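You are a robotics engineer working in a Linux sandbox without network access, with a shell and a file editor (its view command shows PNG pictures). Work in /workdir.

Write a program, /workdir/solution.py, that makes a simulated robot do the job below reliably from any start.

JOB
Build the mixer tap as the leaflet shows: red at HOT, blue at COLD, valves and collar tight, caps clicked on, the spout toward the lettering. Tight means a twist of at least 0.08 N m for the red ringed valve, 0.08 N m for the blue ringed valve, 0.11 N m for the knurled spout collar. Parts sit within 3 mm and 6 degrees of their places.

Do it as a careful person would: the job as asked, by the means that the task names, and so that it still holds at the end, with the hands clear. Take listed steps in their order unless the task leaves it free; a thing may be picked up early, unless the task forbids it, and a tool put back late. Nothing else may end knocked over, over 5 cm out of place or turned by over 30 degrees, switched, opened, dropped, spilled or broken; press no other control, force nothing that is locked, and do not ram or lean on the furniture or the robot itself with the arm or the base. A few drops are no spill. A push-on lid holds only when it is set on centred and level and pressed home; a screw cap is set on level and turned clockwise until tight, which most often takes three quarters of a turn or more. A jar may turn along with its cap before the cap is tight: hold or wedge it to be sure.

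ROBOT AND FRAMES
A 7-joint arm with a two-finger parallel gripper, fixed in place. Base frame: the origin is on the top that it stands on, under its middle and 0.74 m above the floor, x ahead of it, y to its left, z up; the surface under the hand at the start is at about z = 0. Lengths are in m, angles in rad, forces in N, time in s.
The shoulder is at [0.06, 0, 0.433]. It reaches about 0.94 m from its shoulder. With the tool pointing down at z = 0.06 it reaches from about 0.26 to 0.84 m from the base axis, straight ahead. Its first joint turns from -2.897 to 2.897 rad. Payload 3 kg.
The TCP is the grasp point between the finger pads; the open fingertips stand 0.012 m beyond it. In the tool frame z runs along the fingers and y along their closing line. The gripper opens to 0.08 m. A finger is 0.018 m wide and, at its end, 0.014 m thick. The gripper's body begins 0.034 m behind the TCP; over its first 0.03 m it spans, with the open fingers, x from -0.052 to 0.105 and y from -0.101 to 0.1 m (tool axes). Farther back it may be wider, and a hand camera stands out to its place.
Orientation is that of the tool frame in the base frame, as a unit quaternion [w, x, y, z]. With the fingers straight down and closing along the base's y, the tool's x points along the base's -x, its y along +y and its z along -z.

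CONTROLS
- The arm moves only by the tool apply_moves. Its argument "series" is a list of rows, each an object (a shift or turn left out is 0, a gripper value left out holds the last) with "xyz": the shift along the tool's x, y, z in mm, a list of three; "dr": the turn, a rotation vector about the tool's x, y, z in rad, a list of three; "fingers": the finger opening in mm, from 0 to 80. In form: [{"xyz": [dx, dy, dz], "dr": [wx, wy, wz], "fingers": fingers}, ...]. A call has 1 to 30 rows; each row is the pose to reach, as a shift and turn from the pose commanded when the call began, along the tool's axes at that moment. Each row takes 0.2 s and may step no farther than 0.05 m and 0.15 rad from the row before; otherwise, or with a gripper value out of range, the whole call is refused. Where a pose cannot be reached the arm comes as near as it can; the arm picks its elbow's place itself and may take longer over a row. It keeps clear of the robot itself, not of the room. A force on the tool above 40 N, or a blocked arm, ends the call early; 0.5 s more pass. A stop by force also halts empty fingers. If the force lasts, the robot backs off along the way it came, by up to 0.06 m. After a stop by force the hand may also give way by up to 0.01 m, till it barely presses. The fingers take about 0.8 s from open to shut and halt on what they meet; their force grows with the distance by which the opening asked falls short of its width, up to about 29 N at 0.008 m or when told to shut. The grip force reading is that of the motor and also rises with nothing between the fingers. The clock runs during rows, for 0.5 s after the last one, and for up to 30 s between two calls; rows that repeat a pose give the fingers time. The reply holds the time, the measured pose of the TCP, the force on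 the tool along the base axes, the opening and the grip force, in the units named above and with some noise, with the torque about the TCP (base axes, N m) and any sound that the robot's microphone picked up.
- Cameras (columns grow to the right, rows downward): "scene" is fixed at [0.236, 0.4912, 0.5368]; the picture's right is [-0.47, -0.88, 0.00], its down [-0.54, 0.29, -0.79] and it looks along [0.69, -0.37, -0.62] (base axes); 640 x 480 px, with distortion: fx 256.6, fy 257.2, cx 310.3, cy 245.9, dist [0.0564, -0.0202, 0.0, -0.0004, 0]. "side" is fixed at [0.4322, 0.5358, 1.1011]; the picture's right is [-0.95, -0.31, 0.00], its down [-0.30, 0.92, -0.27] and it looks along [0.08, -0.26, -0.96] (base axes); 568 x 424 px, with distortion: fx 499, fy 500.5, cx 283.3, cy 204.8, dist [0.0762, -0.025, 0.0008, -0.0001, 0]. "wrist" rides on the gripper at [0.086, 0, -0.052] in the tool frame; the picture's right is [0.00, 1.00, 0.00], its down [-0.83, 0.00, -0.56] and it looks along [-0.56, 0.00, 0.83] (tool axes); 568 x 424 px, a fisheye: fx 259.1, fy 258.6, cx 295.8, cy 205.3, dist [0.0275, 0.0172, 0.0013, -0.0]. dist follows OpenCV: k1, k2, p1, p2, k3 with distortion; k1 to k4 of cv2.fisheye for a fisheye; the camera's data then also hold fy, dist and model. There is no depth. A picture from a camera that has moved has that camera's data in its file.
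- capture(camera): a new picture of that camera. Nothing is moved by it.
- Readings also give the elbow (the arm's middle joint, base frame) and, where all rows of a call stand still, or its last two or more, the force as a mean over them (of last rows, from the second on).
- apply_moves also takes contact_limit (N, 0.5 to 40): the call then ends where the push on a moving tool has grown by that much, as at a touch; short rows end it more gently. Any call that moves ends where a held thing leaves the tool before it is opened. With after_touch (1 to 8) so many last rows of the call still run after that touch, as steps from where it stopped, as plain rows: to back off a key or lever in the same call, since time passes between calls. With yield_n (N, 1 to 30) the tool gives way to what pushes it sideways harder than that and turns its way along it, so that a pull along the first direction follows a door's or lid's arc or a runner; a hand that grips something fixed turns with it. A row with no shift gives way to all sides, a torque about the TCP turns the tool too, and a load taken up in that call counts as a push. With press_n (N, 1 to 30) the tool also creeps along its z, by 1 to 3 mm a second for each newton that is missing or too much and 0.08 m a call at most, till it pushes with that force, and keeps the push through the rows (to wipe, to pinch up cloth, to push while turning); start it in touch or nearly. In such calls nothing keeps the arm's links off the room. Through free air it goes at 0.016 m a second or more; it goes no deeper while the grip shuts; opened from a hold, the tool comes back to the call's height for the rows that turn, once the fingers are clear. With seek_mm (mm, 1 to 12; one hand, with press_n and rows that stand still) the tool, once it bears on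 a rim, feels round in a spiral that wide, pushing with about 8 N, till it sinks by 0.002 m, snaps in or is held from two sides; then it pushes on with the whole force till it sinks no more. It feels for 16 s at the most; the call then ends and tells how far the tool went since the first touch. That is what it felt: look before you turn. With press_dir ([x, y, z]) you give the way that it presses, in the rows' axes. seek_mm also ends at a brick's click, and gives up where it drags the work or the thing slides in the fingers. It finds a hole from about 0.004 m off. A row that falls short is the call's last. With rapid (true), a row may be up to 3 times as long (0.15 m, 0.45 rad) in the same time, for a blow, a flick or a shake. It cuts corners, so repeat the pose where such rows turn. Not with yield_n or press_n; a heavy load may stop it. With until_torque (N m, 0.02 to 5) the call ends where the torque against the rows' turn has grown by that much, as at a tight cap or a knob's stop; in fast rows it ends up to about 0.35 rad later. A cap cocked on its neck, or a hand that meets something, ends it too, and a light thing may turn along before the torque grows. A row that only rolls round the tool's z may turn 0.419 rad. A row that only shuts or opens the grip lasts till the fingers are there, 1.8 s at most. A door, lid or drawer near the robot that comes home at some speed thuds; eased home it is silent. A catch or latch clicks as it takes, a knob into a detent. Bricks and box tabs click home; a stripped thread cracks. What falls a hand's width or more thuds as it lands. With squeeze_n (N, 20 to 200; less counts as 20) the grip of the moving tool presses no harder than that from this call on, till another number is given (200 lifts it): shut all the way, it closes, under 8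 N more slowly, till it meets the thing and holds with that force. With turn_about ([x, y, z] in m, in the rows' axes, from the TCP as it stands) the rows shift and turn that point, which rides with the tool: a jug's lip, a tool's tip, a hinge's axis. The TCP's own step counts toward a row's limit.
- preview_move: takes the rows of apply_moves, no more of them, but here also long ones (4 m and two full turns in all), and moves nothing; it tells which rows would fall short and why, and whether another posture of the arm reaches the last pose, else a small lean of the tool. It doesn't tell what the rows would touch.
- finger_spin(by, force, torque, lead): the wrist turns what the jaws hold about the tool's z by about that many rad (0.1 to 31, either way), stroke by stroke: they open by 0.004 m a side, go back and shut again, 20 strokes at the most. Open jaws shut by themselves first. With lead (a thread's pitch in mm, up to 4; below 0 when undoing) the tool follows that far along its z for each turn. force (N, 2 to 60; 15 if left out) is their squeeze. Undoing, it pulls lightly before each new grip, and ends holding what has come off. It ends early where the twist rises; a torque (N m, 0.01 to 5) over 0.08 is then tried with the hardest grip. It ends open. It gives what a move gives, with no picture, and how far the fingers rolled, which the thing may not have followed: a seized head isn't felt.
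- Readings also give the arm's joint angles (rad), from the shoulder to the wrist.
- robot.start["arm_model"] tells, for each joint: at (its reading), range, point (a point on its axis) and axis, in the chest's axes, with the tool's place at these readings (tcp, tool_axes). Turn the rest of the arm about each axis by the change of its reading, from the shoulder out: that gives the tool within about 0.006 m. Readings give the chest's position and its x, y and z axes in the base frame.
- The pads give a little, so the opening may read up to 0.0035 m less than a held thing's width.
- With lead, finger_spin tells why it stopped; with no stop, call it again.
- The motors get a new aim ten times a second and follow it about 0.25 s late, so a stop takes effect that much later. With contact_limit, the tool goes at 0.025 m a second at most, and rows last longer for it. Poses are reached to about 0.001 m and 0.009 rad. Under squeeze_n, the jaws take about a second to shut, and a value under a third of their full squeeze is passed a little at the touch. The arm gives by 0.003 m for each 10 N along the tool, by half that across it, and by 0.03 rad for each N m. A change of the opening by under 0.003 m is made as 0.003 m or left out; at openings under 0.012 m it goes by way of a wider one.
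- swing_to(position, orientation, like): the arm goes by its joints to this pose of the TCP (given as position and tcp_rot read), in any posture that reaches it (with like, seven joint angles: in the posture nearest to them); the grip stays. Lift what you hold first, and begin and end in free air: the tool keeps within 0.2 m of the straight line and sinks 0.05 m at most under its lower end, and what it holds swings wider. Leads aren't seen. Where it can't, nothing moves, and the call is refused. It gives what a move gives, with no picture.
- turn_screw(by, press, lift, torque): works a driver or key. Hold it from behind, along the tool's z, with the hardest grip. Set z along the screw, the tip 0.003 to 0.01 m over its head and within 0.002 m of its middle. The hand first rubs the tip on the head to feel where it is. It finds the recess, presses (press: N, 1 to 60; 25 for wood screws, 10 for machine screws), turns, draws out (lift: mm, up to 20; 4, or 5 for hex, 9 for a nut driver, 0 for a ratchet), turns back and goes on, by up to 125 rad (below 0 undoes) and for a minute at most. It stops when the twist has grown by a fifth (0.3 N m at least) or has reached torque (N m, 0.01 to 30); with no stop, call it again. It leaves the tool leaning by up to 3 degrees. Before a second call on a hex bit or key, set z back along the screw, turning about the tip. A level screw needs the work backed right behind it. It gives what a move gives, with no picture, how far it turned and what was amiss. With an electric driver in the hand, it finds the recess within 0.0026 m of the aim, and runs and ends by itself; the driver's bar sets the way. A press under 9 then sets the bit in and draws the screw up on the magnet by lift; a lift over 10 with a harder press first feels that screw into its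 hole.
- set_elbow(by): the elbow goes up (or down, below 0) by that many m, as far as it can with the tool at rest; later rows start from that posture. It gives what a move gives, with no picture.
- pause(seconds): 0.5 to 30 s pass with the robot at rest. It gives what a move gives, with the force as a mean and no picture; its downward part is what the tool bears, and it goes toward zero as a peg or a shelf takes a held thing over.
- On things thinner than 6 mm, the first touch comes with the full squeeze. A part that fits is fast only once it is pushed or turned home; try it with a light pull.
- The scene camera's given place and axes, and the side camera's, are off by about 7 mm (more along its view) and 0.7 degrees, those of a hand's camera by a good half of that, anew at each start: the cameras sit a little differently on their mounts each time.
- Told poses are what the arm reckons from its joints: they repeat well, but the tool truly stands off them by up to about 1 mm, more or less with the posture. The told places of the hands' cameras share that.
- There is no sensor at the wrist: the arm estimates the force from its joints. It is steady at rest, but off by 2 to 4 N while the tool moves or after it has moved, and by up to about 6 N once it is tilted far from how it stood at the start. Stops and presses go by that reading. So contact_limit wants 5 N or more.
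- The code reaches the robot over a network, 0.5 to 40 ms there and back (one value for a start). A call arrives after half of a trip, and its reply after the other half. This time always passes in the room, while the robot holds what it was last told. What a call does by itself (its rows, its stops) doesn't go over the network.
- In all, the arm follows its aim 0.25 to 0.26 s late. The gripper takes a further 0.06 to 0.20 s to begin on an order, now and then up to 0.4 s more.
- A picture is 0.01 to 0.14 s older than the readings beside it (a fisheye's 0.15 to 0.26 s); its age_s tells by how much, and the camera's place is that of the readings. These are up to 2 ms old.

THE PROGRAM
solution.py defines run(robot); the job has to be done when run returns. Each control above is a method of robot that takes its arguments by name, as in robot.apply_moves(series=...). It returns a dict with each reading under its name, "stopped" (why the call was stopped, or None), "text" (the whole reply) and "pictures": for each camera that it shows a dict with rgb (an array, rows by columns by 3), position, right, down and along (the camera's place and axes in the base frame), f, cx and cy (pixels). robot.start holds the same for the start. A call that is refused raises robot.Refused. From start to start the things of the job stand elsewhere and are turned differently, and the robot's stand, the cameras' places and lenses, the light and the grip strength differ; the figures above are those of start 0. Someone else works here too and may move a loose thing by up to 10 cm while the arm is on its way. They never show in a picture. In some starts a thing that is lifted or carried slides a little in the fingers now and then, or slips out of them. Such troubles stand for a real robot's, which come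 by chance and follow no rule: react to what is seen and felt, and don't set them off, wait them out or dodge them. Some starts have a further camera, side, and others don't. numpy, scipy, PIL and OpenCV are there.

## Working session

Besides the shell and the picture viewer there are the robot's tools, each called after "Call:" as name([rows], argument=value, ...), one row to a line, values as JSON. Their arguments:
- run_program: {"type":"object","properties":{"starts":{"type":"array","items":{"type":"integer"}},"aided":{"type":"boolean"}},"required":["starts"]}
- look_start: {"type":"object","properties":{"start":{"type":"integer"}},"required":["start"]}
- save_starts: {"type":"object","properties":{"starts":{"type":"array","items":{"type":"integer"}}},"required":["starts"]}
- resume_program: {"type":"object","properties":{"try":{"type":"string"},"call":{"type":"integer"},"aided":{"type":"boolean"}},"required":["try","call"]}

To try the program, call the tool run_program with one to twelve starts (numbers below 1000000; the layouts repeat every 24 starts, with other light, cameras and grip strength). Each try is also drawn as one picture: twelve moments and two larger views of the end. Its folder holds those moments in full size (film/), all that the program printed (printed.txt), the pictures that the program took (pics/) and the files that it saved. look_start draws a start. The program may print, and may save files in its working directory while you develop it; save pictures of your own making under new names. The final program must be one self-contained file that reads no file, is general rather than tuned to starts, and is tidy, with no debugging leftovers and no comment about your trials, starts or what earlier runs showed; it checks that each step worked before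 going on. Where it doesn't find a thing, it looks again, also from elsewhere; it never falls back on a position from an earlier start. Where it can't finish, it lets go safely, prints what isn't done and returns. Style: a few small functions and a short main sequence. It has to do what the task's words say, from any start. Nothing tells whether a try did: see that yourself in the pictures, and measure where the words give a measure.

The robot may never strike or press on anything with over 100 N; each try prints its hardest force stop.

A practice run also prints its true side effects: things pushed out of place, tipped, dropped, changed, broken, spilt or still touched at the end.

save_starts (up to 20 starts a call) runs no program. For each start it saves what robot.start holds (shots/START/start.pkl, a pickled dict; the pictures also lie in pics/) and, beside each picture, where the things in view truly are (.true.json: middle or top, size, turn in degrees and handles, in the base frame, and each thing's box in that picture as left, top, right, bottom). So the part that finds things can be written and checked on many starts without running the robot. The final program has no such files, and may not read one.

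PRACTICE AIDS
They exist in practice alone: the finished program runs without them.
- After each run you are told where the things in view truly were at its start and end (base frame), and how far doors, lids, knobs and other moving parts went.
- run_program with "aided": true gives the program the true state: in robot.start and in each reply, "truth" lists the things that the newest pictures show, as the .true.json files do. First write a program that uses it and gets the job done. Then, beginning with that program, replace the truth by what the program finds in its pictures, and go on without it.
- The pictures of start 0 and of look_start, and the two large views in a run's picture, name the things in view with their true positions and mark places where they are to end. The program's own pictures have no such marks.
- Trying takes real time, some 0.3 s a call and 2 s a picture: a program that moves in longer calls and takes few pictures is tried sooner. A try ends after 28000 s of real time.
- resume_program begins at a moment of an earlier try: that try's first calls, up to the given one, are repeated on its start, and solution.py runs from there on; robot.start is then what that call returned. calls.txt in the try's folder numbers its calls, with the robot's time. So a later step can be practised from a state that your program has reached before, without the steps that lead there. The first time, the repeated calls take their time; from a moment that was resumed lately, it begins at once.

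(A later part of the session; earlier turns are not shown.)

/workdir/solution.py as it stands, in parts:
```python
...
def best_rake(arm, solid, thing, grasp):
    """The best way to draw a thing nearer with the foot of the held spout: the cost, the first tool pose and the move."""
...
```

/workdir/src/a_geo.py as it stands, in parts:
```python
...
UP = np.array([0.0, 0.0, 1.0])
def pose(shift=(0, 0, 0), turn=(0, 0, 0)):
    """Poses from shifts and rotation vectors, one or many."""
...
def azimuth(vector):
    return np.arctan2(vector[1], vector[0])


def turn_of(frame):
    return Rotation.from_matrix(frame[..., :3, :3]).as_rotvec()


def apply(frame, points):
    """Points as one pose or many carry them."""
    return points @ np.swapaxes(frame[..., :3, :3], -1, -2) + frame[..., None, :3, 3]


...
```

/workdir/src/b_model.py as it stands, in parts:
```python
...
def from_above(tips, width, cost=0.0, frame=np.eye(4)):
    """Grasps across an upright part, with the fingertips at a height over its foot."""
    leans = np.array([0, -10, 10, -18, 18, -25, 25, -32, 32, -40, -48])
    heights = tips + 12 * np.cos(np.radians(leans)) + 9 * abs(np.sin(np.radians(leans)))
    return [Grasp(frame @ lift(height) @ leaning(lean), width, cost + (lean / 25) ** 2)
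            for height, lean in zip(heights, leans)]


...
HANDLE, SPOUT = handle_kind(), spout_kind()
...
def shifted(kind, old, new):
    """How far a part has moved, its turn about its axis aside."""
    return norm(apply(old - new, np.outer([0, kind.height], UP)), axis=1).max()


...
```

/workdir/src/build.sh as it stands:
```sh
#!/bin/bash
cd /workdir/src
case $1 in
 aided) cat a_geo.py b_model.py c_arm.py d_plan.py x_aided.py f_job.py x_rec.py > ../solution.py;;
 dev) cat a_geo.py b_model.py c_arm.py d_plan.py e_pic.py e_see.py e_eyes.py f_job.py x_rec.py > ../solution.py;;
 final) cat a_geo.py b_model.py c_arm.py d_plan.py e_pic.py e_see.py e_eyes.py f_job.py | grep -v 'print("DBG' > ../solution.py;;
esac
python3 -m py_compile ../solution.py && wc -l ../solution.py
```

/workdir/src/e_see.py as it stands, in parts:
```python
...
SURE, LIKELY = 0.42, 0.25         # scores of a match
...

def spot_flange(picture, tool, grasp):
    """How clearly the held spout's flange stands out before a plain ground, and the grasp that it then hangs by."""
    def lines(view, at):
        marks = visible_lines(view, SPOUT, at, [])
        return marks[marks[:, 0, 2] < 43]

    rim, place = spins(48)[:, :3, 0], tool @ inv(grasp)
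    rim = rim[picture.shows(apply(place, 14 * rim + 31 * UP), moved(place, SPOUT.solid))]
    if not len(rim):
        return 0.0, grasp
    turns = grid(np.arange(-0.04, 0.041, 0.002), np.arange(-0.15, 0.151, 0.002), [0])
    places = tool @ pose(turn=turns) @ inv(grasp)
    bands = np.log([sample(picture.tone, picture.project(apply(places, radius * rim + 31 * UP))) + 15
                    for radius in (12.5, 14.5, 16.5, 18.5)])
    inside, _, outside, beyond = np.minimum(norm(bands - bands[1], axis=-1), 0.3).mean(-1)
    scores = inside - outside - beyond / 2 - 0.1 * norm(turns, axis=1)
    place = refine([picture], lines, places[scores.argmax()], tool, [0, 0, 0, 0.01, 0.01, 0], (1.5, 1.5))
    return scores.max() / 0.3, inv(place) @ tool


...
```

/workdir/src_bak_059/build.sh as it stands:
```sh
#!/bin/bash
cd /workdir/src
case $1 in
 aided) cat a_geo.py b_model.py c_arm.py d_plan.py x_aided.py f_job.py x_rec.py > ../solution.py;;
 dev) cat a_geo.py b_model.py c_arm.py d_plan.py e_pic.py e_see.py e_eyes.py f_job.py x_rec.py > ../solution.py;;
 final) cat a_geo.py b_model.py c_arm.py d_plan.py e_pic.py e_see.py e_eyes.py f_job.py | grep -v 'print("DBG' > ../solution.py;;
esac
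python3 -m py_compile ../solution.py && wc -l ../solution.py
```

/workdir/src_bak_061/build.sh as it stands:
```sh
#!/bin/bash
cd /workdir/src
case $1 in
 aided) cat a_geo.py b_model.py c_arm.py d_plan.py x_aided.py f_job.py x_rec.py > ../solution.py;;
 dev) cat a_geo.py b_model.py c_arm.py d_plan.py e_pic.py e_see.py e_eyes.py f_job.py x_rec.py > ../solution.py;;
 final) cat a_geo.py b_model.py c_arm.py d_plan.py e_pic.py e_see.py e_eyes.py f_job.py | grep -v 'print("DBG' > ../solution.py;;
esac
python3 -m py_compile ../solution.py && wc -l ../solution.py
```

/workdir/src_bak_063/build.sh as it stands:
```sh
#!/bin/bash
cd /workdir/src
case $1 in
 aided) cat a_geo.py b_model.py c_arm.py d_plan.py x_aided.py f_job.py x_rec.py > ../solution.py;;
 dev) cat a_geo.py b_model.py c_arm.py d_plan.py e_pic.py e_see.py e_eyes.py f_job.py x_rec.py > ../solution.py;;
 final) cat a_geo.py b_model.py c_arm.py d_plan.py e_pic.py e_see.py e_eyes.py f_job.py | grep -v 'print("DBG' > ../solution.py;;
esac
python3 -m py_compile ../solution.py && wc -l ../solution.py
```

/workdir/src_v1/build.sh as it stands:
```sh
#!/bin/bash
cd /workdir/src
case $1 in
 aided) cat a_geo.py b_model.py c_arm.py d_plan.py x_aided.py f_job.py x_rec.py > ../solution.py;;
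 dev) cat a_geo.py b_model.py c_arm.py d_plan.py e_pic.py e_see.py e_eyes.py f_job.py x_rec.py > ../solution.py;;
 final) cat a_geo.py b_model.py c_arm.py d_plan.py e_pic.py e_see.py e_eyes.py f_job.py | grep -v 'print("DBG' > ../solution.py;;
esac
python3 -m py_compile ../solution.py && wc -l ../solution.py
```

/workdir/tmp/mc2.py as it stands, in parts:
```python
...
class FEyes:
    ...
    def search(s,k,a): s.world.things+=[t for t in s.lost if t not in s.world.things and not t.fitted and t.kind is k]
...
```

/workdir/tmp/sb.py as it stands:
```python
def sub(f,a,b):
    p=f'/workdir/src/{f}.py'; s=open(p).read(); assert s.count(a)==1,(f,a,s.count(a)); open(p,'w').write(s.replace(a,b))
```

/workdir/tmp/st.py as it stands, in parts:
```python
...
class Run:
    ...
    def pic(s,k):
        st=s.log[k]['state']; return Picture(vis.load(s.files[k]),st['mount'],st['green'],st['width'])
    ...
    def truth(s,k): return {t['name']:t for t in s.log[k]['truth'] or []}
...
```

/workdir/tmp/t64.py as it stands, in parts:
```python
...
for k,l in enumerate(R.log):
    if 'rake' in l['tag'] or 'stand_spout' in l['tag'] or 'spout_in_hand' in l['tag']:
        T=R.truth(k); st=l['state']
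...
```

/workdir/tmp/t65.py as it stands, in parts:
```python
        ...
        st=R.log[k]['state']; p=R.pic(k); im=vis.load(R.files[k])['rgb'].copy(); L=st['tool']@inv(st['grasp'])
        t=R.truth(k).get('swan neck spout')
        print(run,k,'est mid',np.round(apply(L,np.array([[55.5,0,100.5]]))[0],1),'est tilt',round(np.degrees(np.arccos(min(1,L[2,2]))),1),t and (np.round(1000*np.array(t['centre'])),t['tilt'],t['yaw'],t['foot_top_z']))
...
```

```bash
cd /workdir/tmp; cat > t66.py <<'EOF'
from st import *
import re
src=open('/workdir/src/e_see.py').read()
fn=re.search(r'def spot_flange.*?\n\n\n',src,re.S)[0]
g=dict(vt.__dict__)
exec(fn.replace('np.arange(-0.04, 0.041, 0.002), np.arange(-0.15, 0.151, 0.002)','np.arange(-0.07, 0.071, 0.002), np.arange(-0.27, 0.271, 0.003)'),g); wide=g['spot_flange']
for d in sorted(glob.glob('/workdir/runs/06[0-3]*')):
    try: R=Run(d.split('/')[-1])
    except Exception as e: continue
    for k,l in enumerate(R.log):
        st=l['state']
        if not st or st['held']!='spout' or R.files[k] is None or abs(st['grasp'][1,1])<.7: continue
        if 'spout_in_hand' not in l['tag'] and 'rake' not in l['tag'][:3]: continue
        t=R.truth(k).get('swan neck spout'); p=R.pic(k)
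        if not t: continue
        out=[]
        for f in (spot_flange,wide):
            s,gr=f(p,st['tool'],st['grasp']); L=st['tool']@inv(gr)
            out.append((round(s,2),np.round(np.degrees(turn_of(inv(gr)@st['grasp']))[:2],1).tolist(),np.round(apply(L,np.array([[55.5,0,100.5]]))[0]-1000*np.array(t['centre']),1).tolist()))
        same=norm(np.subtract(out[0][1],out[1][1]))<.6
        print(d[-12:],k,'lean',round(np.degrees(np.arcsin(st['grasp'][0,2]))),out[0],'' if same else out[1])
EOF
python3 t66.py 2>&1 | tail -90
```

```text
/063_start10 92 lean 0 (np.float64(0.01), [0.5, -1.8], [7.3, 3.7, -0.8]) (np.float64(0.59), [3.1, 2.4], [0.8, -0.3, -1.9])
/063_start10 93 lean 0 (np.float64(0.06), [2.2, 3.4], [-0.2, 1.2, -1.5]) (np.float64(0.55), [3.1, 2.4], [1.3, -0.1, -1.2])
/063_start10 95 lean 0 (np.float64(0.13), [2.4, 4.1], [-0.3, 0.3, -1.5]) (np.float64(0.39), [2.8, 3.6], [0.4, -0.3, -1.4])
/063_start10 96 lean 0 (np.float64(0.01), [0.6, -4.3], [12.3, 3.9, 1.2]) (np.float64(0.61), [3.2, 3.5], [0.3, -0.2, -1.2])
/063_start10 97 lean 0 (np.float64(0.04), [2.3, 4.5], [-0.5, 1.1, -1.7]) (np.float64(0.55), [3.2, 3.5], [1.1, -0.2, -1.4])
/063_start10 99 lean 0 (np.float64(0.01), [0.9, -5.5], [16.1, 3.3, 1.1]) (np.float64(0.37), [3.1, 4.6], [0.6, -0.0, -2.1])
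/063_start14 16 lean -10 (np.float64(0.69), [-0.7, 1.2], [0.6, -3.8, -1.4]) 
/063_start14 17 lean -9 (np.float64(0.5), [0.4, -0.2], [3.5, -1.2, -1.5]) 
/063_start14 24 lean 0 (np.float64(0.51), [-0.3, 0.1], [2.8, -2.2, -2.2]) 
/063_start14 25 lean 0 (np.float64(0.47), [-0.3, 0.0], [2.9, 0.0, -1.7]) 
/063_start15 15 lean -18 (np.float64(0.48), [-1.3, 2.2], [-2.2, -0.3, -0.1]) 
/063_start15 16 lean -16 (np.float64(0.72), [0.3, -0.5], [-1.6, -0.7, 2.2]) 
/063_start15 23 lean -19 (np.float64(0.58), [-0.6, -0.0], [-2.3, 1.2, -3.4]) 
/063_start15 24 lean -19 (np.float64(0.64), [0.0, -0.2], [-2.0, -2.2, -2.8]) 
/063_start19 20 lean -10 (np.float64(0.28), [-0.2, 0.2], [-2.0, -0.5, -0.9]) 
/063_start19 21 lean -9 (np.float64(0.52), [1.9, 3.3], [-0.3, -0.4, 4.6]) 
/063_start19 27 lean -18 (np.float64(0.5), [0.5, 2.2], [-0.5, -1.2, -1.7]) 
/063_start19 28 lean -16 (np.float64(0.64), [-0.8, 0.6], [-0.6, -1.3, 2.2]) 
/063_start19 33 lean -10 (np.float64(0.04), [-0.8, 7.8], [-5.3, 0.3, 0.3]) (np.float64(0.35), [-0.2, 9.3], [-2.8, 0.2, 0.7])
/063_start19 34 lean -10 (np.float64(0.11), [-0.5, 0.7], [-6.0, -15.2, 3.0]) (np.float64(0.57), [-3.4, 9.0], [-1.3, -2.0, 1.7])
/063_start19 35 lean -10 (np.float64(0.05), [0.4, 0.4], [-7.7, -15.2, 3.1]) (np.float64(0.67), [-3.5, 9.0], [-1.6, -1.5, 1.8])
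/063_start19 36 lean -10 (np.float64(0.02), [-0.6, 1.2], [-5.8, -14.0, 3.6]) (np.float64(0.27), [-3.4, 8.9], [-1.3, -1.7, 2.4])
/063_start19 38 lean -10 (np.float64(0.1), [-0.3, 0.5], [-6.5, -15.6, 3.5]) (np.float64(0.49), [-3.1, 9.0], [-2.0, -2.1, 2.1])
/063_start19 39 lean -10 (np.float64(0.12), [0.2, -0.5], [-6.2, -17.0, 3.9]) (np.float64(0.66), [-3.2, 9.0], [-0.8, -2.0, 2.2])
/063_start19 40 lean -10 (np.float64(0.04), [-0.3, 0.5], [-6.7, -15.2, 3.6]) (np.float64(0.38), [-3.3, 9.1], [-2.0, -1.5, 2.2])
/063_start19 42 lean -10 (np.float64(0.16), [0.1, 0.9], [-5.7, -15.0, 2.7]) (np.float64(0.55), [-2.7, 9.4], [-1.2, -1.4, 1.4])
/063_start19 43 lean -10 (np.float64(0.08), [0.5, 0.1], [-5.8, -16.0, 2.8]) (np.float64(0.56), [-2.5, 9.4], [-1.0, -1.2, 1.3])
/063_start19 44 lean -10 (np.float64(0.0), [-0.0, 1.1], [-5.9, -15.3, 2.9]) (np.float64(0.41), [-2.6, 9.3], [-1.8, -2.2, 1.6])
/063_start19 46 lean -10 (np.float64(0.09), [0.3, 1.2], [-5.9, -15.7, 2.8]) (np.float64(0.49), [-2.5, 9.8], [-1.6, -2.0, 1.5])
/063_start19 47 lean -10 (np.float64(0.1), [0.6, 0.4], [-6.5, -16.4, 3.2]) (np.float64(0.53), [-2.4, 9.5], [-1.8, -1.9, 1.8])
/063_start19 48 lean -10 (np.float64(0.06), [0.5, -0.2], [-6.0, -17.2, 3.8]) (np.float64(0.42), [-2.7, 9.3], [-1.0, -2.1, 2.1])
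/063_start19 50 lean -10 (np.float64(0.58), [-1.3, 8.3], [-1.4, -1.1, 5.0]) 
/063_start19 52 lean -2 (np.float64(0.66), [-0.1, -0.1], [-1.2, -1.6, 4.4]) 
/063_start19 54 lean -2 (np.float64(0.68), [0.8, 0.4], [-0.7, -0.7, 4.4]) 
/063_start19 56 lean -2 (np.float64(0.65), [0.2, -0.4], [-0.5, -1.5, 4.2]) 
/063_start19 58 lean -2 (np.float64(0.68), [-0.3, 0.5], [-1.1, -1.3, 3.2]) 
/063_start19 60 lean -2 (np.float64(0.66), [0.7, -0.2], [-0.7, -1.0, 3.3]) 
/063_start19 62 lean -2 (np.float64(0.67), [0.1, 0.4], [-0.3, -0.7, 3.3]) 
/063_start19 64 lean -1 (np.float64(0.76), [-0.0, 0.4], [-0.7, -0.6, 3.5]) 
/063_start19 66 lean -1 (np.float64(0.74), [0.0, 0.4], [-0.7, -1.4, 3.3]) 
/063_start19 72 lean -18 (np.float64(0.53), [-0.8, -0.9], [-2.8, 1.6, -2.4]) 
/063_start19 73 lean -19 (np.float64(0.61), [0.6, 0.6], [-1.4, -1.2, -2.7]) 
s/063_start2 15 lean -18 (np.float64(0.53), [-0.2, 0.3], [-0.7, -0.0, -0.7]) 
s/063_start2 16 lean -18 (np.float64(0.56), [-0.0, 0.2], [-0.6, -0.9, -0.8]) 
s/063_start2 23 lean -18 (np.float64(0.68), [0.3, -0.8], [-1.5, 1.7, -1.2]) 
s/063_start2 24 lean -19 (np.float64(0.56), [-0.3, 0.1], [-1.3, -1.1, -1.7]) 
/063_start28 20 lean 10 (np.float64(0.13), [0.1, -1.4], [3.4, -3.7, -1.5]) (np.float64(0.13), [-0.9, 3.4], [-0.5, 3.1, -2.3])
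/063_start28 21 lean 10 (np.float64(0.25), [0.2, 3.8], [-0.8, -0.9, -2.0]) 
/063_start28 22 lean 10 (np.float64(0.27), [0.1, 4.0], [-1.2, -0.8, -2.1]) 
/063_start28 23 lean 10 (np.float64(0.13), [-0.5, 3.9], [-0.8, -0.0, -2.5]) 
/063_start28 25 lean 10 (np.float64(0.26), [0.6, 5.0], [-1.7, -0.7, -2.7]) 
/063_start28 26 lean 10 (np.float64(0.28), [-0.4, 5.1], [-1.8, 0.3, -2.4]) 
/063_start28 27 lean 10 (np.float64(0.07), [-0.8, 5.4], [-1.6, 1.4, -2.2]) 
/063_start28 29 lean 10 (np.float64(0.26), [-0.2, 6.5], [-1.3, 0.3, -2.3]) 
/063_start28 30 lean 10 (np.float64(0.21), [0.4, 6.5], [-1.3, -1.0, -2.7]) 
/063_start28 31 lean 10 (np.float64(0.0), [1.0, -3.7], [14.3, -2.0, 0.3]) 
/063_start28 33 lean 10 (np.float64(0.23), [0.6, 7.8], [-1.9, -0.4, -2.4]) 
/063_start28 34 lean 10 (np.float64(0.16), [-0.5, 8.3], [-2.8, 1.3, -2.2]) 
/063_start28 35 lean 10 (np.float64(0.05), [0.4, 7.8], [-1.1, -0.9, -2.9]) 
/063_start28 37 lean 10 (np.float64(0.11), [0.9, 8.7], [-1.6, -0.3, -2.6]) 
/063_start28 38 lean 10 (np.float64(0.08), [0.2, 4.4], [5.9, -0.0, -2.4]) (np.float64(0.17), [0.3, 9.0], [-1.5, -0.1, -2.9])
/063_start28 39 lean 10 (np.float64(0.04), [1.0, -0.9], [13.9, -1.7, -0.7]) (np.float64(0.06), [-0.1, 8.9], [-1.7, 0.1, -2.7])
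/063_start28 41 lean 10 (np.float64(0.11), [0.6, 5.9], [5.0, 0.3, -2.4]) (np.float64(0.12), [0.4, 10.1], [-1.8, 0.6, -2.8])
/063_start28 42 lean 10 (np.float64(0.08), [0.8, 5.8], [5.5, -0.8, -2.6]) (np.float64(0.13), [0.5, 10.1], [-1.5, -0.3, -3.0])
/063_start28 43 lean 10 (np.float64(-0.01), [1.6, -0.1], [15.0, -1.9, -1.0]) (np.float64(0.02), [2.7, -14.9], [37.5, -3.7, 6.8])
/063_start28 45 lean 10 (np.float64(0.03), [0.4, 6.4], [5.3, 0.8, -2.7]) (np.float64(0.1), [0.6, 10.3], [-0.9, 0.4, -3.0])
/063_start28 46 lean 10 (np.float64(0.08), [0.9, 6.6], [4.2, -1.0, -2.4]) 
/063_start28 47 lean 10 (np.float64(-0.03), [1.2, 0.1], [15.4, -1.2, -1.2]) (np.float64(0.04), [2.4, -13.2], [35.6, -3.0, 5.4])
/063_start28 49 lean 10 (np.float64(0.12), [0.7, 7.8], [5.2, 0.8, -2.9]) 
/063_start28 50 lean 10 (np.float64(0.03), [-2.0, -1.9], [20.9, 4.4, -0.1]) (np.float64(0.08), [-0.8, 14.3], [-4.8, 2.7, -2.5])
/063_start28 51 lean 10 (np.float64(-0.03), [2.2, -7.6], [29.9, -2.1, 2.8]) (np.float64(0.0), [2.8, -12.8], [37.8, -2.9, 5.9])
/063_start28 53 lean 10 (np.float64(0.01), [-2.1, -5.8], [28.7, 4.9, 1.4]) (np.float64(0.25), [1.1, 9.0], [5.3, -0.2, -2.7])
/063_start28 54 lean 10 (np.float64(0.06), [1.1, 8.8], [5.5, 0.0, -2.8]) (np.float64(0.15), [1.4, 13.6], [-2.3, -0.4, -2.8])
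/063_start28 55 lean 10 (np.float64(-0.03), [-1.1, -0.1], [19.2, 3.7, -0.6]) (np.float64(0.01), [2.8, -9.9], [34.2, -2.6, 3.8])
/063_start28 57 lean 10 (np.float64(-0.03), [-1.5, -3.6], [26.4, 4.7, 0.4]) (np.float64(0.21), [1.2, 9.8], [5.1, 0.5, -2.6])
/063_start28 58 lean 10 (np.float64(0.05), [-0.7, 0.8], [18.8, 3.3, -1.2]) (np.float64(0.09), [1.1, 14.6], [-3.2, 0.3, -2.5])
/063_start28 59 lean 10 (np.float64(-0.04), [2.0, -1.6], [23.4, -0.9, -0.9]) (np.float64(0.0), [-0.3, 10.6], [4.1, 2.8, -3.2])
/063_start28 61 lean 10 (np.float64(-0.02), [-1.7, -4.0], [28.2, 4.3, -0.0]) (np.float64(0.15), [1.5, 10.9], [4.6, -0.6, -3.3])
/063_start28 62 lean 10 (np.float64(0.07), [-0.6, 0.4], [21.5, 3.2, -1.6]) (np.float64(0.08), [1.9, 15.3], [-2.3, -0.8, -3.0])
/063_start28 63 lean 10 (np.float64(-0.04), [-0.8, 0.6], [21.6, 3.6, -1.6]) 
s/063_start6 19 lean -10 (np.float64(0.47), [-0.2, -0.3], [-2.8, 0.6, -3.2]) 
s/063_start6 20 lean -10 (np.float64(0.49), [-0.2, -0.1], [-1.9, -0.6, -3.8]) 
s/063_start6 32 lean -18 (np.float64(0.62), [-0.2, -1.5], [-2.0, 2.7, -4.3]) 
s/063_start6 33 lean -20 (np.float64(0.54), [0.0, 0.6], [-1.8, -0.2, -4.9]) 
s/063_start7 15 lean -10 (np.float64(0.58), [0.0, 0.7], [-1.6, 0.3, -2.9]) 
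s/063_start7 16 lean -9 (np.float64(0.49), [0.0, 0.2], [-1.0, -1.5, -2.6]) 
s/063_start7 22 lean -18 (np.float64(0.62), [-0.2, -0.5], [-1.0, 0.3, -1.0]) 
s/063_start7 23 lean -18 (np.float64(0.43), [-0.0, 0.2], [-0.9, -1.0, -1.1]) 
s/063_start7 32 lean -10 (np.float64(0.5), [0.2, 0.6], [-0.9, 2.8, -1.7]) 
s/063_start7 33 lean -9 (np.float64(0.5), [-0.5, -0.0], [-2.0, -2.3, -2.6]) 
```

```bash
cd /workdir/tmp; python3 - <<'EOF'
from sb import sub
sub('e_see','np.arange(-0.04, 0.041, 0.002), np.arange(-0.15, 0.151, 0.002)','np.arange(-0.07, 0.071, 0.002), np.arange(-0.27, 0.271, 0.003)')
EOF
cat > t67.py <<'EOF'
from st import *
import collections
S=collections.defaultdict(list)
for d in sorted(glob.glob('/workdir/runs/05[3-9]*')+glob.glob('/workdir/runs/06[0-1]*')):
    try: R=Run(d.split('/')[-1])
    except Exception as e: continue
    for k,l in enumerate(R.log):
        st=l['state']
        if not st or st['held']!='spout' or R.files[k] is None: continue
        if 'spout_in_hand' not in l['tag']: continue
        if abs(st['grasp'][1,1])<.7: S['riser'].append((0,0,0)); continue
        t=R.truth(k).get('swan neck spout'); p=R.pic(k)
        s,gr=spot_flange(p,st['tool'],st['grasp']); L=st['tool']@inv(gr)
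        e=norm((apply(L,np.array([[55.5,0,100.5]]))[0]-1000*np.array(t['centre']))[:2]) if t else np.nan
        S[int(round(np.degrees(np.arcsin(st['grasp'][0,2]))/4)*4)].append((round(float(s),2),round(float(e),1),d[-3:]))
for k,v in S.items(): print(k,len(v),[x[:2] for x in v])
EOF
python3 t67.py 2>&1 | tail -30
```

```text
riser 1 [(0, 0)]
-8 10 [(0.6, 5.0), (0.63, 1.6), (0.67, 0.8), (0.6, 2.8), (0.56, 1.6), (0.66, 1.4), (0.63, 1.9), (0.61, 1.5), (0.56, 3.7), (0.51, 2.0)]
12 3 [(0.5, 0.7), (0.59, 0.7), (0.47, 1.5)]
-20 5 [(0.57, 2.3), (0.67, 1.4), (0.62, 1.2), (0.6, 1.0), (0.56, 2.0)]
-12 10 [(0.81, 2.4), (0.72, 2.3), (0.68, 1.1), (0.67, 1.5), (0.72, 2.4), (0.6, 0.3), (0.66, 1.5), (0.58, 2.2), (0.64, 1.1), (0.58, 2.8)]
0 11 [(0.53, 0.8), (0.57, 0.8), (0.54, 1.7), (0.54, 1.0), (0.56, 1.9), (0.53, nan), (0.61, 2.3), (0.49, 0.6), (0.55, 1.8), (0.54, 1.9), (0.62, 1.8)]
20 3 [(0.37, 2.8), (0.4, 2.0), (0.37, 1.9)]
-16 2 [(0.67, 1.7), (0.59, 1.5)]
8 1 [(0.5, 0.6)]
```

```bash
cd /workdir/tmp; python3 - <<'EOF'
from sb import sub
sub('e_eyes','''        if kind is SPOUT and abs(arm.grasp[1, 1]) > 0.7:
            score, grasp = spot_flange(picture, arm.tool, arm.grasp)
''','''        by_arch = kind is SPOUT and abs(arm.grasp[1, 1]) > 0.7
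        if by_arch:
            score, grasp = spot_flange(picture, arm.tool, arm.grasp)
''')
sub('e_eyes','clear = score > (LIKELY if shifted(','clear = score > (LIKELY if by_arch or shifted(')
sub('b_model','''    arch = [from_above(177, 22, frame=pose((38, 0, 0), turn * UP)) for turn in (np.pi, 0)]
''','''    arch, reversed_arch = (from_above(177, 22, frame=pose((38, 0, 0), turn * UP)) for turn in (np.pi, 0))
    flange_in_sight = [replace(grasp, cost=grasp.cost + 6 * max(grasp.tool[0, 2], 0)) for grasp in arch]
''')
sub('b_model','arch[0] + riser, arch[0] + arch[1], tubes','flange_in_sight + riser, arch + reversed_arch, tubes')
sub('d_plan','costs = 8 * tilts ** 2','costs = 12 * tilts ** 2')
sub('d_plan','''"""The best way to draw a thing nearer with the foot of the held spout: the cost, the first tool pose and the move."""''','''"""The best way to draw a thing nearer with the held spout's foot: the cost, the first tool pose and the move."""''')
sub('d_plan','''        spouts, path = pose(thing.middle * [1, 1, 0] - behind * way + 9 * UP) @ slants, pose(np.outer([0, 40, 80], way))
''','''        spouts = pose(thing.middle * [1, 1, 0] - behind * way + 9 * UP) @ slants
        path = pose(np.outer([0, 40, 80], way))
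''')
EOF
cd ..; src/build.sh final; python3 tmp/lint.py; python3 tmp/mk_rake.py
```

```text
2121 ../solution.py
unused local rake {'cost'}
[(19, 'rake'), (19, 'searches'), (20, 'fallen_spouts'), (20, 'match'), (21, 'best_spot'), (22, 'spot_leaflet'), (24, 'build'), (27, 'best_reach')] 205
[] False []
```

```bash
cd /workdir/tmp; python3 - <<'EOF'
from sb import sub
sub('f_job','cost, tool, move = best_rake(arm, solid, thing, reach.grasp.tool)','_, tool, move = best_rake(arm, solid, thing, reach.grasp.tool)')
sub('f_job','round(reach.cost, 1), round(cost, 1), np.round((tool','round(reach.cost, 1), np.round((tool')
EOF
cd ..; python3 tmp/mk_rake.py; python3 -m py_compile solution.py
```

```text
(no output)
```

Call:
run_program(starts=[10,19,28,4,12,21], aided=true)

```text
start 10: the program ran to its end; ended at 519 s after 306 calls; force stops 0; side effects: none; picture: runs/064_start10/film.png
truly, at the start (base frame, m): valve shroud middle [0.241, 0.072, 0.012], turned 129.0 degrees; cross handle middle [0.359, 0.125, 0.009], turned -63.0 degrees; valve shroud middle [0.833, 0.002, 0.012], turned 47.0 degrees; cross handle middle [0.646, -0.019, 0.009], turned -143.0 degrees; spout bush middle [0.503, -0.015, 0.02], turned 148.0 degrees; swan neck spout middle [0.816, 0.255, 0.106], turned 90.0 degrees; red ringed valve middle [0.615, 0.307, 0.011], turned 55.0 degrees; red handle cap middle [0.29, 0.213, 0.007], turned 149.0 degrees; blue ringed valve middle [0.63, 0.255, 0.051], turned 0.0 degrees; blue handle cap middle [0.851, 0.147, 0.007], turned -161.0 degrees; knurled spout collar middle [0.857, 0.2, 0.014], turned -7.0 degrees; leaflet middle [0.47, 0.45, 0.133], turned -1.0 degrees
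truly, at the end (base frame, m): valve shroud middle [0.241, 0.072, 0.012], turned 129.0 degrees; cross handle middle [0.359, 0.125, 0.009], turned -63.0 degrees; valve shroud middle [0.833, 0.002, 0.012], turned 47.0 degrees; cross handle middle [0.646, -0.019, 0.009], turned -143.0 degrees; spout bush middle [0.503, -0.015, 0.02], turned 148.0 degrees; swan neck spout middle [0.816, 0.255, 0.106], turned 90.0 degrees; red ringed valve middle [0.615, 0.307, 0.011], turned 55.0 degrees; red handle cap middle [0.29, 0.213, 0.007], turned 149.0 degrees; blue ringed valve middle [0.63, 0.255, 0.051], turned 0.0 degrees; blue handle cap middle [0.397, -0.086, 0.007], turned 99.0 degrees; knurled spout collar middle [0.399, -0.08, 0.014], turned 155.0 degrees
OUT collar 883 goal 912
OUT collar 921 goal 912
fetch trouble the blue cap slipped out of the fingers
FETCHED 1 | cpu 64

start 19: the program ran to its end; ended at 562 s after 268 calls; force stops 0; side effects: none; picture: runs/064_start19/film.png
truly, at the start (base frame, m): valve shroud middle [0.43, 0.733, 0.012], turned -120.0 degrees; cross handle middle [0.241, 0.672, 0.009], turned -32.0 degrees; valve shroud middle [0.185, 0.388, 0.012], turned 127.0 degrees; cross handle middle [0.227, 0.078, 0.009], turned -3.0 degrees; spout bush middle [0.171, 0.536, 0.02], turned -33.0 degrees; swan neck spout middle [0.455, 0.184, 0.106], turned 0.0 degrees; red ringed valve middle [0.405, 0.4, 0.011], turned 3.0 degrees; red handle cap middle [0.397, 0.674, 0.007], turned -137.0 degrees; blue ringed valve middle [0.503, 0.31, 0.011], turned 162.0 degrees; blue handle cap middle [0.285, 0.156, 0.007], turned 8.0 degrees; knurled spout collar middle [0.363, -0.048, 0.014], turned 107.0 degrees
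truly, at the end (base frame, m): valve shroud middle [0.121, 0.64, 0.012], turned -177.0 degrees; cross handle middle [0.241, 0.672, 0.009], turned -32.0 degrees; valve shroud middle [0.185, 0.388, 0.012], turned 127.0 degrees; cross handle middle [0.227, 0.078, 0.009], turned -3.0 degrees; spout bush middle [0.171, 0.536, 0.02], turned -33.0 degrees; swan neck spout middle [0.455, 0.184, 0.106], turned 0.0 degrees; red ringed valve middle [0.405, 0.4, 0.011], turned 3.0 degrees; red handle cap middle [0.323, 0.734, 0.007], turned -150.0 degrees; blue ringed valve middle [0.503, 0.31, 0.011], turned 162.0 degrees; blue handle cap middle [0.285, 0.156, 0.007], turned 8.0 degrees; knurled spout collar middle [0.363, -0.048, 0.014], turned 107.0 degrees
OUT shroud 879 goal 922
OUT shroud 928 goal 922
fetch trouble the red cap is not where it was
FETCHED 1 | cpu 77

start 28: the program ran to its end; ended at 752 s after 565 calls; force stops 0; side effects: none; picture: runs/064_start28/film.png
truly, at the start (base frame, m): valve shroud middle [0.404, 0.18, 0.012], turned -82.0 degrees; cross handle middle [0.489, 0.085, 0.009], turned -51.0 degrees; valve shroud middle [0.696, 0.094, 0.012], turned -75.0 degrees; cross handle middle [0.658, 0.005, 0.009], turned -176.0 degrees; spout bush middle [0.269, 0.252, 0.02], turned -36.0 degrees; swan neck spout middle [0.816, 0.355, 0.106], turned 90.0 degrees; red ringed valve middle [0.52, 0.407, 0.011], turned 117.0 degrees; red handle cap middle [0.366, 0.365, 0.007], turned -136.0 degrees; blue ringed valve middle [0.698, 0.402, 0.011], turned -115.0 degrees; blue handle cap middle [0.847, 0.185, 0.007], turned 124.0 degrees; knurled spout collar middle [0.825, 0.002, 0.014], turned 76.0 degrees
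truly, at the end (base frame, m): valve shroud middle [0.404, 0.18, 0.012], turned -82.0 degrees; cross handle middle [0.489, 0.085, 0.009], turned -51.0 degrees; valve shroud middle [0.696, 0.094, 0.012], turned -75.0 degrees; cross handle middle [0.658, 0.005, 0.009], turned -176.0 degrees; spout bush middle [0.269, 0.252, 0.02], turned -36.0 degrees; swan neck spout middle [0.816, 0.355, 0.106], turned 90.0 degrees; red ringed valve middle [0.52, 0.407, 0.011], turned 117.0 degrees; red handle cap middle [0.366, 0.365, 0.007], turned -136.0 degrees; blue ringed valve middle [0.698, 0.402, 0.011], turned -115.0 degrees; blue handle cap middle [0.359, 0.02, 0.007], turned -43.0 degrees; knurled spout collar middle [0.825, 0.002, 0.014], turned 76.0 degrees
OUT blue cap 852 goal 897
out trouble the spout does not go on
OUT blue cap 899 goal 897
FETCHED 0 | cpu 83

start 4: the program ran to its end; ended at 394 s after 216 calls; force stops 0; side effects: none; picture: runs/064_start4/film.png
truly, at the start (base frame, m): valve shroud middle [0.404, 0.18, 0.012], turned -82.0 degrees; cross handle middle [0.489, 0.085, 0.009], turned -51.0 degrees; valve shroud middle [0.696, 0.094, 0.012], turned -75.0 degrees; cross handle middle [0.658, 0.005, 0.009], turned -176.0 degrees; spout bush middle [0.269, 0.252, 0.02], turned -36.0 degrees; swan neck spout middle [0.816, 0.355, 0.106], turned 90.0 degrees; red ringed valve middle [0.52, 0.407, 0.011], turned 117.0 degrees; red handle cap middle [0.366, 0.365, 0.007], turned -136.0 degrees; blue ringed valve middle [0.698, 0.402, 0.011], turned -115.0 degrees; blue handle cap middle [0.847, 0.185, 0.007], turned 124.0 degrees; knurled spout collar middle [0.825, 0.002, 0.014], turned 76.0 degrees
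truly, at the end (base frame, m): valve shroud middle [0.404, 0.18, 0.012], turned -82.0 degrees; cross handle middle [0.489, 0.085, 0.009], turned -51.0 degrees; valve shroud middle [0.696, 0.094, 0.012], turned -75.0 degrees; cross handle middle [0.658, 0.005, 0.009], turned -176.0 degrees; spout bush middle [0.269, 0.252, 0.02], turned -36.0 degrees; swan neck spout middle [0.816, 0.355, 0.106], turned 90.0 degrees; red ringed valve middle [0.52, 0.407, 0.011], turned 117.0 degrees; red handle cap middle [0.366, 0.365, 0.007], turned -136.0 degrees; blue ringed valve middle [0.698, 0.402, 0.011], turned -115.0 degrees; blue handle cap middle [0.36, 0.018, 0.007], turned -11.0 degrees; knurled spout collar middle [0.825, 0.002, 0.014], turned 76.0 degrees
OUT blue cap 808 goal 913
OUT blue cap 862 goal 913
OUT blue cap 917 goal 913
FETCHED 0 | cpu 69

start 12: the program ran to its end; ended at 548 s after 319 calls; force stops 0; side effects: none; picture: runs/064_start12/film.png
truly, at the start (base frame, m): valve shroud middle [0.25, 0.021, 0.012], turned -132.0 degrees; cross handle middle [0.236, -0.064, 0.009], turned -167.0 degrees; valve shroud middle [0.704, 0.296, 0.012], turned 167.0 degrees; cross handle middle [0.621, 0.036, 0.009], turned -92.0 degrees; spout bush middle [0.248, 0.274, 0.02], turned 164.0 degrees; swan neck spout middle [0.566, 0.305, 0.106], turned 90.0 degrees; red ringed valve middle [0.355, 0.262, 0.011], turned 112.0 degrees; red handle cap middle [0.15, 0.232, 0.007], turned -156.0 degrees; blue ringed valve middle [0.394, 0.261, 0.035], turned 99.0 degrees; blue handle cap middle [0.63, 0.127, 0.007], turned -35.0 degrees; knurled spout collar middle [0.748, 0.091, 0.014], turned -140.0 degrees
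truly, at the end (base frame, m): valve shroud middle [0.25, 0.021, 0.012], turned -132.0 degrees; cross handle middle [0.236, -0.064, 0.009], turned -167.0 degrees; valve shroud middle [0.509, -0.03, 0.012], turned 173.0 degrees; cross handle middle [0.621, 0.036, 0.009], turned -92.0 degrees; spout bush middle [0.248, 0.274, 0.02], turned 164.0 degrees; swan neck spout middle [0.566, 0.305, 0.106], turned 90.0 degrees; red ringed valve middle [0.355, 0.262, 0.011], turned 112.0 degrees; red handle cap middle [0.15, 0.232, 0.007], turned -156.0 degrees; blue ringed valve middle [0.394, 0.261, 0.035], turned 99.0 degrees; blue handle cap middle [0.63, 0.127, 0.007], turned -35.0 degrees; knurled spout collar middle [0.748, 0.091, 0.014], turned -140.0 degrees
OUT shroud 769 goal 916
OUT shroud 829 goal 916
OUT shroud 889 goal 916
FETCHED 0 | cpu 54

start 21: the program ran to its end; ended at 359 s after 165 calls; force stops 0; side effects: none; picture: runs/064_start21/film.png
truly, at the start (base frame, m): valve shroud middle [0.831, 0.299, 0.012], turned 106.0 degrees; cross handle middle [0.616, 0.377, 0.009], turned 33.0 degrees; valve shroud middle [0.522, 0.345, 0.012], turned 44.0 degrees; cross handle middle [0.373, -0.151, 0.009], turned -28.0 degrees; spout bush middle [0.786, 0.254, 0.02], turned 79.0 degrees; swan neck spout middle [0.522, -0.05, 0.106], turned -45.0 degrees; red ringed valve middle [0.74, 0.102, 0.011], turned 134.0 degrees; red handle cap middle [0.758, 0.198, 0.007], turned 108.0 degrees; blue ringed valve middle [0.609, 0.107, 0.011], turned 135.0 degrees; blue handle cap middle [0.445, 0.035, 0.007], turned -12.0 degrees; knurled spout collar middle [0.246, 0.215, 0.014], turned 144.0 degrees
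truly, at the end (base frame, m): valve shroud middle [0.381, 0.281, 0.012], turned 30.0 degrees; cross handle middle [0.616, 0.377, 0.009], turned 33.0 degrees; valve shroud middle [0.522, 0.345, 0.012], turned 44.0 degrees; cross handle middle [0.373, -0.151, 0.009], turned -28.0 degrees; spout bush middle [0.786, 0.254, 0.02], turned 79.0 degrees; swan neck spout middle [0.523, -0.051, 0.106], turned -45.0 degrees; red ringed valve middle [0.74, 0.102, 0.011], turned 134.0 degrees; red handle cap middle [0.758, 0.198, 0.007], turned 108.0 degrees; blue ringed valve middle [0.609, 0.107, 0.011], turned 135.0 degrees; blue handle cap middle [0.445, 0.035, 0.007], turned -12.0 degrees; knurled spout collar middle [0.246, 0.215, 0.014], turned 144.0 degrees
OUT shroud 826 goal 893
OUT shroud 889 goal 893
FETCHED 0 | cpu 57
```

```bash
cd /workdir; grep -n "DBG \(hand\|foot\|rake\|grip\)\|trouble" runs/064_start28/printed.txt | head -70 | cut -c1-150
```

```text
2:out trouble the spout does not go on
```

```bash
cd /workdir; ls runs/064_start28 | head; cat src/x_rec.py; grep -n "DBG \(hand\|foot\|rake\|grip\)\|trouble" runs/064_start28/dbg.txt | head -60 | cut -c1-150
```

```text
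calls.pkl
calls.txt
film
film.png
log.pkl
log.txt
pics
printed.txt
solution.py
start.pkl


_run = run
def run(robot):
    import pickle, time, traceback, sys, io
    log=[]; calls=[]; t0=time.process_time(); n=[0]
    class Rec:
        def __init__(s): s.start=robot.start; s.Refused=robot.Refused; s.last=robot.start
        def __getattr__(s,name):
            f=getattr(robot,name)
            def g(**k):
                o=f(**k); n[0]+=1
                if name=='capture':
                    fr=sys._getframe(1); tag=[]; E=fr.f_locals.get('self')
                    while fr and len(tag)<5: tag.append(fr.f_code.co_name); fr=fr.f_back
                    st=None
                    if hasattr(E,'world'):
                        a,w=E.arm,E.world; st=dict(tool=a.tool,width=a.width,held=a.held and a.held.kind.name,grasp=a.grasp,tap=w.tap,leaflet=w.leaflet,mount=E.mount,green=E.green,things=[(t.kind.name,t.pose,t.fitted,t.score) for t in w.things],joints=a.joints)
                    log.append(dict(last={a:s.last[a] for a in('position','tcp_rot','width','clock')},truth=o.get('truth'),cam=k['camera'],tag=tag,state=st,call=n[0]))
                    sys.stdout.write(f'[{len(log)-1}]')
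                elif 'position' in o:
                    s.last=o; calls.append((n[0],name,{a:b for a,b in k.items() if a!='series'},len(k.get('series',[])),np.round(1000*np.array(o['position']),1),o['contact_force'],o['width'],o['stopped'],o.get('heard'),o['joint angles'],sys._getframe(1).f_code.co_name+'<'+sys._getframe(2).f_code.co_name+'<'+sys._getframe(3).f_code.co_name+'<'+sys._getframe(4).f_code.co_name))
                    if o.get('heard') and o['heard']!='snap' or (o['stopped'] and name=='apply_moves' and 'as much as was asked' not in o['stopped']): print('DBG event',name,'call',n[0],o['clock'],o.get('heard'),(o['stopped'] or '')[:90],np.round(1000*np.array(o['position'])))
                return o
            return g
    out=sys.stdout; sys.stdout=buf=io.StringIO()
    try: _run(Rec())
    except Exception: traceback.print_exc(file=buf)
    try:
        o=robot.capture(camera='scene'); print('DBG end',[(t['name'].split()[-1],t['tilt'],t['yaw'],round(1000*t['foot_top_z'][0])) for t in o.get('truth') or []])
    except Exception: pass
    pickle.dump({a:b for a,b in robot.start.items() if a not in('pictures','truth')},open('start.pkl','wb')) if 'arm_model' in robot.start else None
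    sys.stdout=out; open('log.txt','w').write(buf.getvalue()); pickle.dump(log,open('log.pkl','wb')); pickle.dump(calls,open('calls.pkl','wb'))
    L=[l.split(']')[-1] if l.startswith('[') else l for l in buf.getvalue().splitlines() if 'DBG' not in l]
    print('\n'.join(L[-4:])[-400:], '| cpu',round(time.process_time()-t0))grep: runs/064_start28/dbg.txt: No such file or directory
```

```bash
cd /workdir; grep -n "DBG \(hand\|foot\|rake\|grip\)\|trouble" runs/064_start28/log.txt | head -50 | cut -c1-130; cd tmp; cat > t68.py <<'EOF'
from st import *
R=Run(sys.argv[1])
for k in range(int(sys.argv[2]),int(sys.argv[3])):
    st=R.log[k]['state']; t=R.truth(k).get('swan neck spout')
    if st['held']!='spout' or not t: continue
    s,gr=spot_flange(R.pic(k),st['tool'],st['grasp']); L=st['tool']@inv(gr)
    print(k,round(s,2),'tilt',round(np.degrees(np.arccos(min(1,L[2,2]))),1),t['tilt'],'yaw',round(np.degrees(azimuth(L[:,0]))),t['yaw'],np.round(apply(L,np.array([[55.5,0,100.5]]))[0]-1000*np.array(t['centre']),1))
EOF
python3 t68.py 064_start28 15 40
```

```text
16:DBG grip spout 20.7 22 cost 2.7 tilt 10 [ 0.6  1.2 -0.4  0.8  0.3  1.   0.4]
17:[20]DBG hand 0.19 [ 7.6  2.4 -3.1] [-0.8  2.4 -0. ]
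18:DBG rake 2.7 [[-0.21, -0.21, 0.95], [813.77, 176.84, 9.0]] [ 0.56  0.78 -0.48  1.61  0.66  0.54  0.55]
19:[21]DBG hand 0.24 [18.3  1.2 -8.2] [-0.4  5.9  0. ]
20:[22]DBG hand 0.23 [18.7  1.4 -8.4] [-0.5  6.1 -0. ]
21:[23]DBG hand 0.08 [18.6  1.8 -8.4] [-0.6  6.1  0. ]
23:DBG foot [-0.9 -1.1 23.9] tilt 10 [ 0.7  1.1 -0.4  0.9  0.3  1.   0.4]
24:[25]DBG hand 0.26 [21.6  0.6 -9.9] [-0.2  7.   0. ]
25:[26][27]DBG hand 0.33 [-0.  -2.4  0. ] [ 0.8 -0.   0. ]
27:DBG foot [-1.3  0.7 -1.6] tilt 17 [ 0.7  1.1 -0.4  1.1  0.3  0.7  0.4]
35:DBG grip spout 20.7 22 cost 3.6 tilt 8 [ 0.6  1.2 -0.2  0.7  0.2  1.1  0.4]
36:[34]DBG hand 0.32 [ 2.5 -0.9 -1. ] [0.3 0.8 0. ]
37:DBG rake 3.6 [[-0.27, -0.12, 0.96], [853.33, 198.42, 9.0]] [ 0.62  0.85 -0.51  1.52  0.42  0.55  1.2 ]
38:[35]DBG hand 0.28 [ 4.8  3.  -2. ] [-1.   1.5 -0. ]
40:DBG foot [ 0.3 -0.2 27.6] tilt 12 [ 0.6  1.1 -0.3  1.   0.2  0.9  0.4]
41:[37]DBG hand 0.27 [ 1.7 -2.4 -0.7] [0.8 0.6 0. ]
43:DBG foot [ 2.1 -0.1 27.2] tilt 13 [ 0.6  1.1 -0.3  1.   0.2  0.9  0.4]
44:[39]DBG hand 0.3 [ 4.6 -0.9 -2.1] [0.3 1.5 0. ]
46:DBG foot [ 0.9  0.3 28.3] tilt 14 [ 0.6  1.  -0.2  1.1  0.1  0.8  0.4]
47:[41]DBG hand 0.29 [ 2.7 -0.2 -1.3] [ 0.1  0.9 -0. ]
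49:DBG foot [ 0.1 -0.3 28.6] tilt 15 [ 0.6  1.  -0.2  1.1  0.1  0.8  0.5]
50:[43]DBG hand 0.26 [ 3.8  2.9 -1.9] [-1.   1.3 -0. ]
52:DBG foot [ 0.5  0.5 28.3] tilt 16 [ 0.6  1.  -0.2  1.1  0.1  0.8  0.5]
53:[45]DBG hand 0.26 [ 3.1 -1.2 -1.6] [ 0.4  1.  -0. ]
55:DBG foot [-0.1 -0.2 28.3] tilt 17 [ 0.6  1.  -0.2  1.1  0.1  0.8  0.5]
56:[47]DBG hand 0.23 [ 2.2 -2.7 -1.2] [0.9 0.7 0. ]
57:[48]DBG hand 0.33 [ 2.4 -2.4 -1.4] [0.8 0.8 0. ]
59:DBG foot [-0.8  0.6 27.8] tilt 18 [ 0.6  1.  -0.2  1.1  0.   0.7  0.5]
60:[50]DBG hand 0.21 [ 4.2  2.4 -2.4] [-0.8  1.4 -0. ]
61:[51]DBG hand 0.38 [ 3.3  0.8 -1.9] [-0.3  1.1 -0. ]
63:DBG foot [ 1.3 -1.5 28.4] tilt 20 [ 0.6  1.  -0.2  1.2  0.   0.6  0.5]
64:[53]DBG hand 0.25 [ 4.3 -1.1 -2.6] [ 0.4  1.5 -0. ]
65:[54]DBG hand 0.36 [ 4.  -0.7 -2.4] [ 0.2  1.4 -0. ]
67:DBG foot [ 1.4  0.2 28.4] tilt 21 [ 0.6  1.  -0.2  1.2 -0.   0.7  0.5]
68:[56]DBG hand 0.22 [ 1.9 -1.4 -1.2] [0.5 0.7 0. ]
69:[57]DBG hand 0.25 [ 1.4  0.4 -0.9] [-0.1  0.5 -0. ]
71:DBG foot [ 0.3 -0.4 28.2] tilt 21 [ 0.6  1.  -0.2  1.3 -0.   0.6  0.6]
72:[59]DBG hand 0.19 [ 3.  -2.5 -2. ] [0.9 1.1 0. ]
73:[60]DBG hand 0.24 [ 3.5 -2.5 -2.3] [0.9 1.2 0. ]
74:[61]DBG hand 0.37 [ 3.6 -2.1 -2.4] [0.8 1.3 0. ]
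76:DBG foot [ 0.4 -0.2 28. ] tilt 23 [ 0.6  1.  -0.2  1.3 -0.1  0.6  0.6]
77:[63]DBG hand 0.18 [ 5.   3.4 -3.5] [-1.2  1.8  0. ]
78:[64]DBG hand 0.21 [ 3.6  2.7 -2.4] [-1.   1.3 -0. ]
79:[65]DBG hand 0.3 [ 2.8 -0.1 -1.9] [0. 1. 0.]
81:DBG foot [-0.7  0.2 27.9] tilt 23 [ 0.6  1.  -0.2  1.2 -0.1  0.6  0.6]
82:out trouble the spout does not go on
83:[67]DBG hand 0.18 [ 8.6  0.2 -6.3] [-0.1  3.2  0. ]
84:[68]DBG hand 0.23 [ 3.   0.4 -2.1] [-0.1  1.1 -0. ]
85:[69]DBG hand 0.37 [ 3.4 -0.7 -2.4] [0.3 1.2 0. ]
87:DBG foot [ 1.  -0.6 27.8] tilt 25 [ 0.6  1.  -0.2  1.3 -0.1  0.5  0.6]
20 0.19 tilt 18.0 17 yaw -44 45.0 [ 0.3  1.4 -2.6]
21 0.24 tilt 5.8 5 yaw 0 90.0 [-1.1 -0.1 -2.3]
22 0.23 tilt 6.3 5 yaw 0 90.0 [-1.  -0.3 -2.6]
23 0.08 tilt 6.1 5 yaw 0 90.0 [-0.9  0.1 -2.3]
24 0.19 tilt 5.6 5 yaw 0 90.0 [-0.5 -0.3 -2.6]
25 0.26 tilt 6.9 6 yaw 0 90.0 [-1.   0.2 -3.1]
26 0.17 tilt 3.5 1 yaw -1 90.0 [-6.  -1.6 -4.3]
27 0.33 tilt 0.8 1 yaw 0 90.0 [-0.8 -1.3 -3.6]
28 0.14 tilt 1.5 1 yaw 0 90.0 [ 1.2 -0.4 -2.5]
34 0.32 tilt 17.0 17 yaw -67 23.0 [ 0.8 -0.4 -3.3]
35 0.28 tilt 1.5 1 yaw 0 90.0 [ 0.3  0.8 -3.4]
36 0.18 tilt 3.6 2 yaw 0 90.0 [-5.   0.3 -4.1]
37 0.27 tilt 0.7 1 yaw 0 90.0 [ 0.3 -0.3 -3.3]
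38 0.2 tilt 3.2 1 yaw 0 89.0 [-4.1 -0.7 -3.5]
39 0.3 tilt 1.8 0 yaw 0 90.0 [ 0.6 -1.4 -2.8]
```

```bash
cd /workdir; src/build.sh dev; cat tmp/t48.py | head -30
```

```text
2188 ../solution.py
import glob,pickle,numpy as np,collections,sys
LAY=pickle.load(open('layouts.pkl','rb')); D=collections.defaultdict(list)
for d in sorted(glob.glob('/workdir/runs/0*_start*')):
    if int(d.split('/')[-1][:3]) not in map(int,sys.argv[1:]): continue
    if 'The tap is built' not in open(d+'/log.txt').read(): continue
    s=int(d.split('start')[-1]); log=pickle.load(open(d+'/log.pkl','rb')); tap=log[-2]['state']['tap']
    yaw=np.round(np.degrees(np.arctan2(tap[1,0],tap[0,0]))/45)*45
    for t in log[-1]['truth']:
        p=(np.linalg.inv(tap)@[*np.array(t['centre'])*1000,1])[:3]
        D[t['name']].append((min(abs(p[0]),abs(abs(p[0])-90)),p[1],p[2],t['tilt'],(t['yaw']-yaw+45)%90-45,s))
np.set_printoptions(suppress=True,precision=1,linewidth=200)
for k,v in D.items():
    v=np.array(v); print(k,len(v),v.min(0)[:5],v.max(0)[:5])
v=np.array(D['cross handle']); print(v[abs(v[:,4])>2.5][:,4:].tolist())
```

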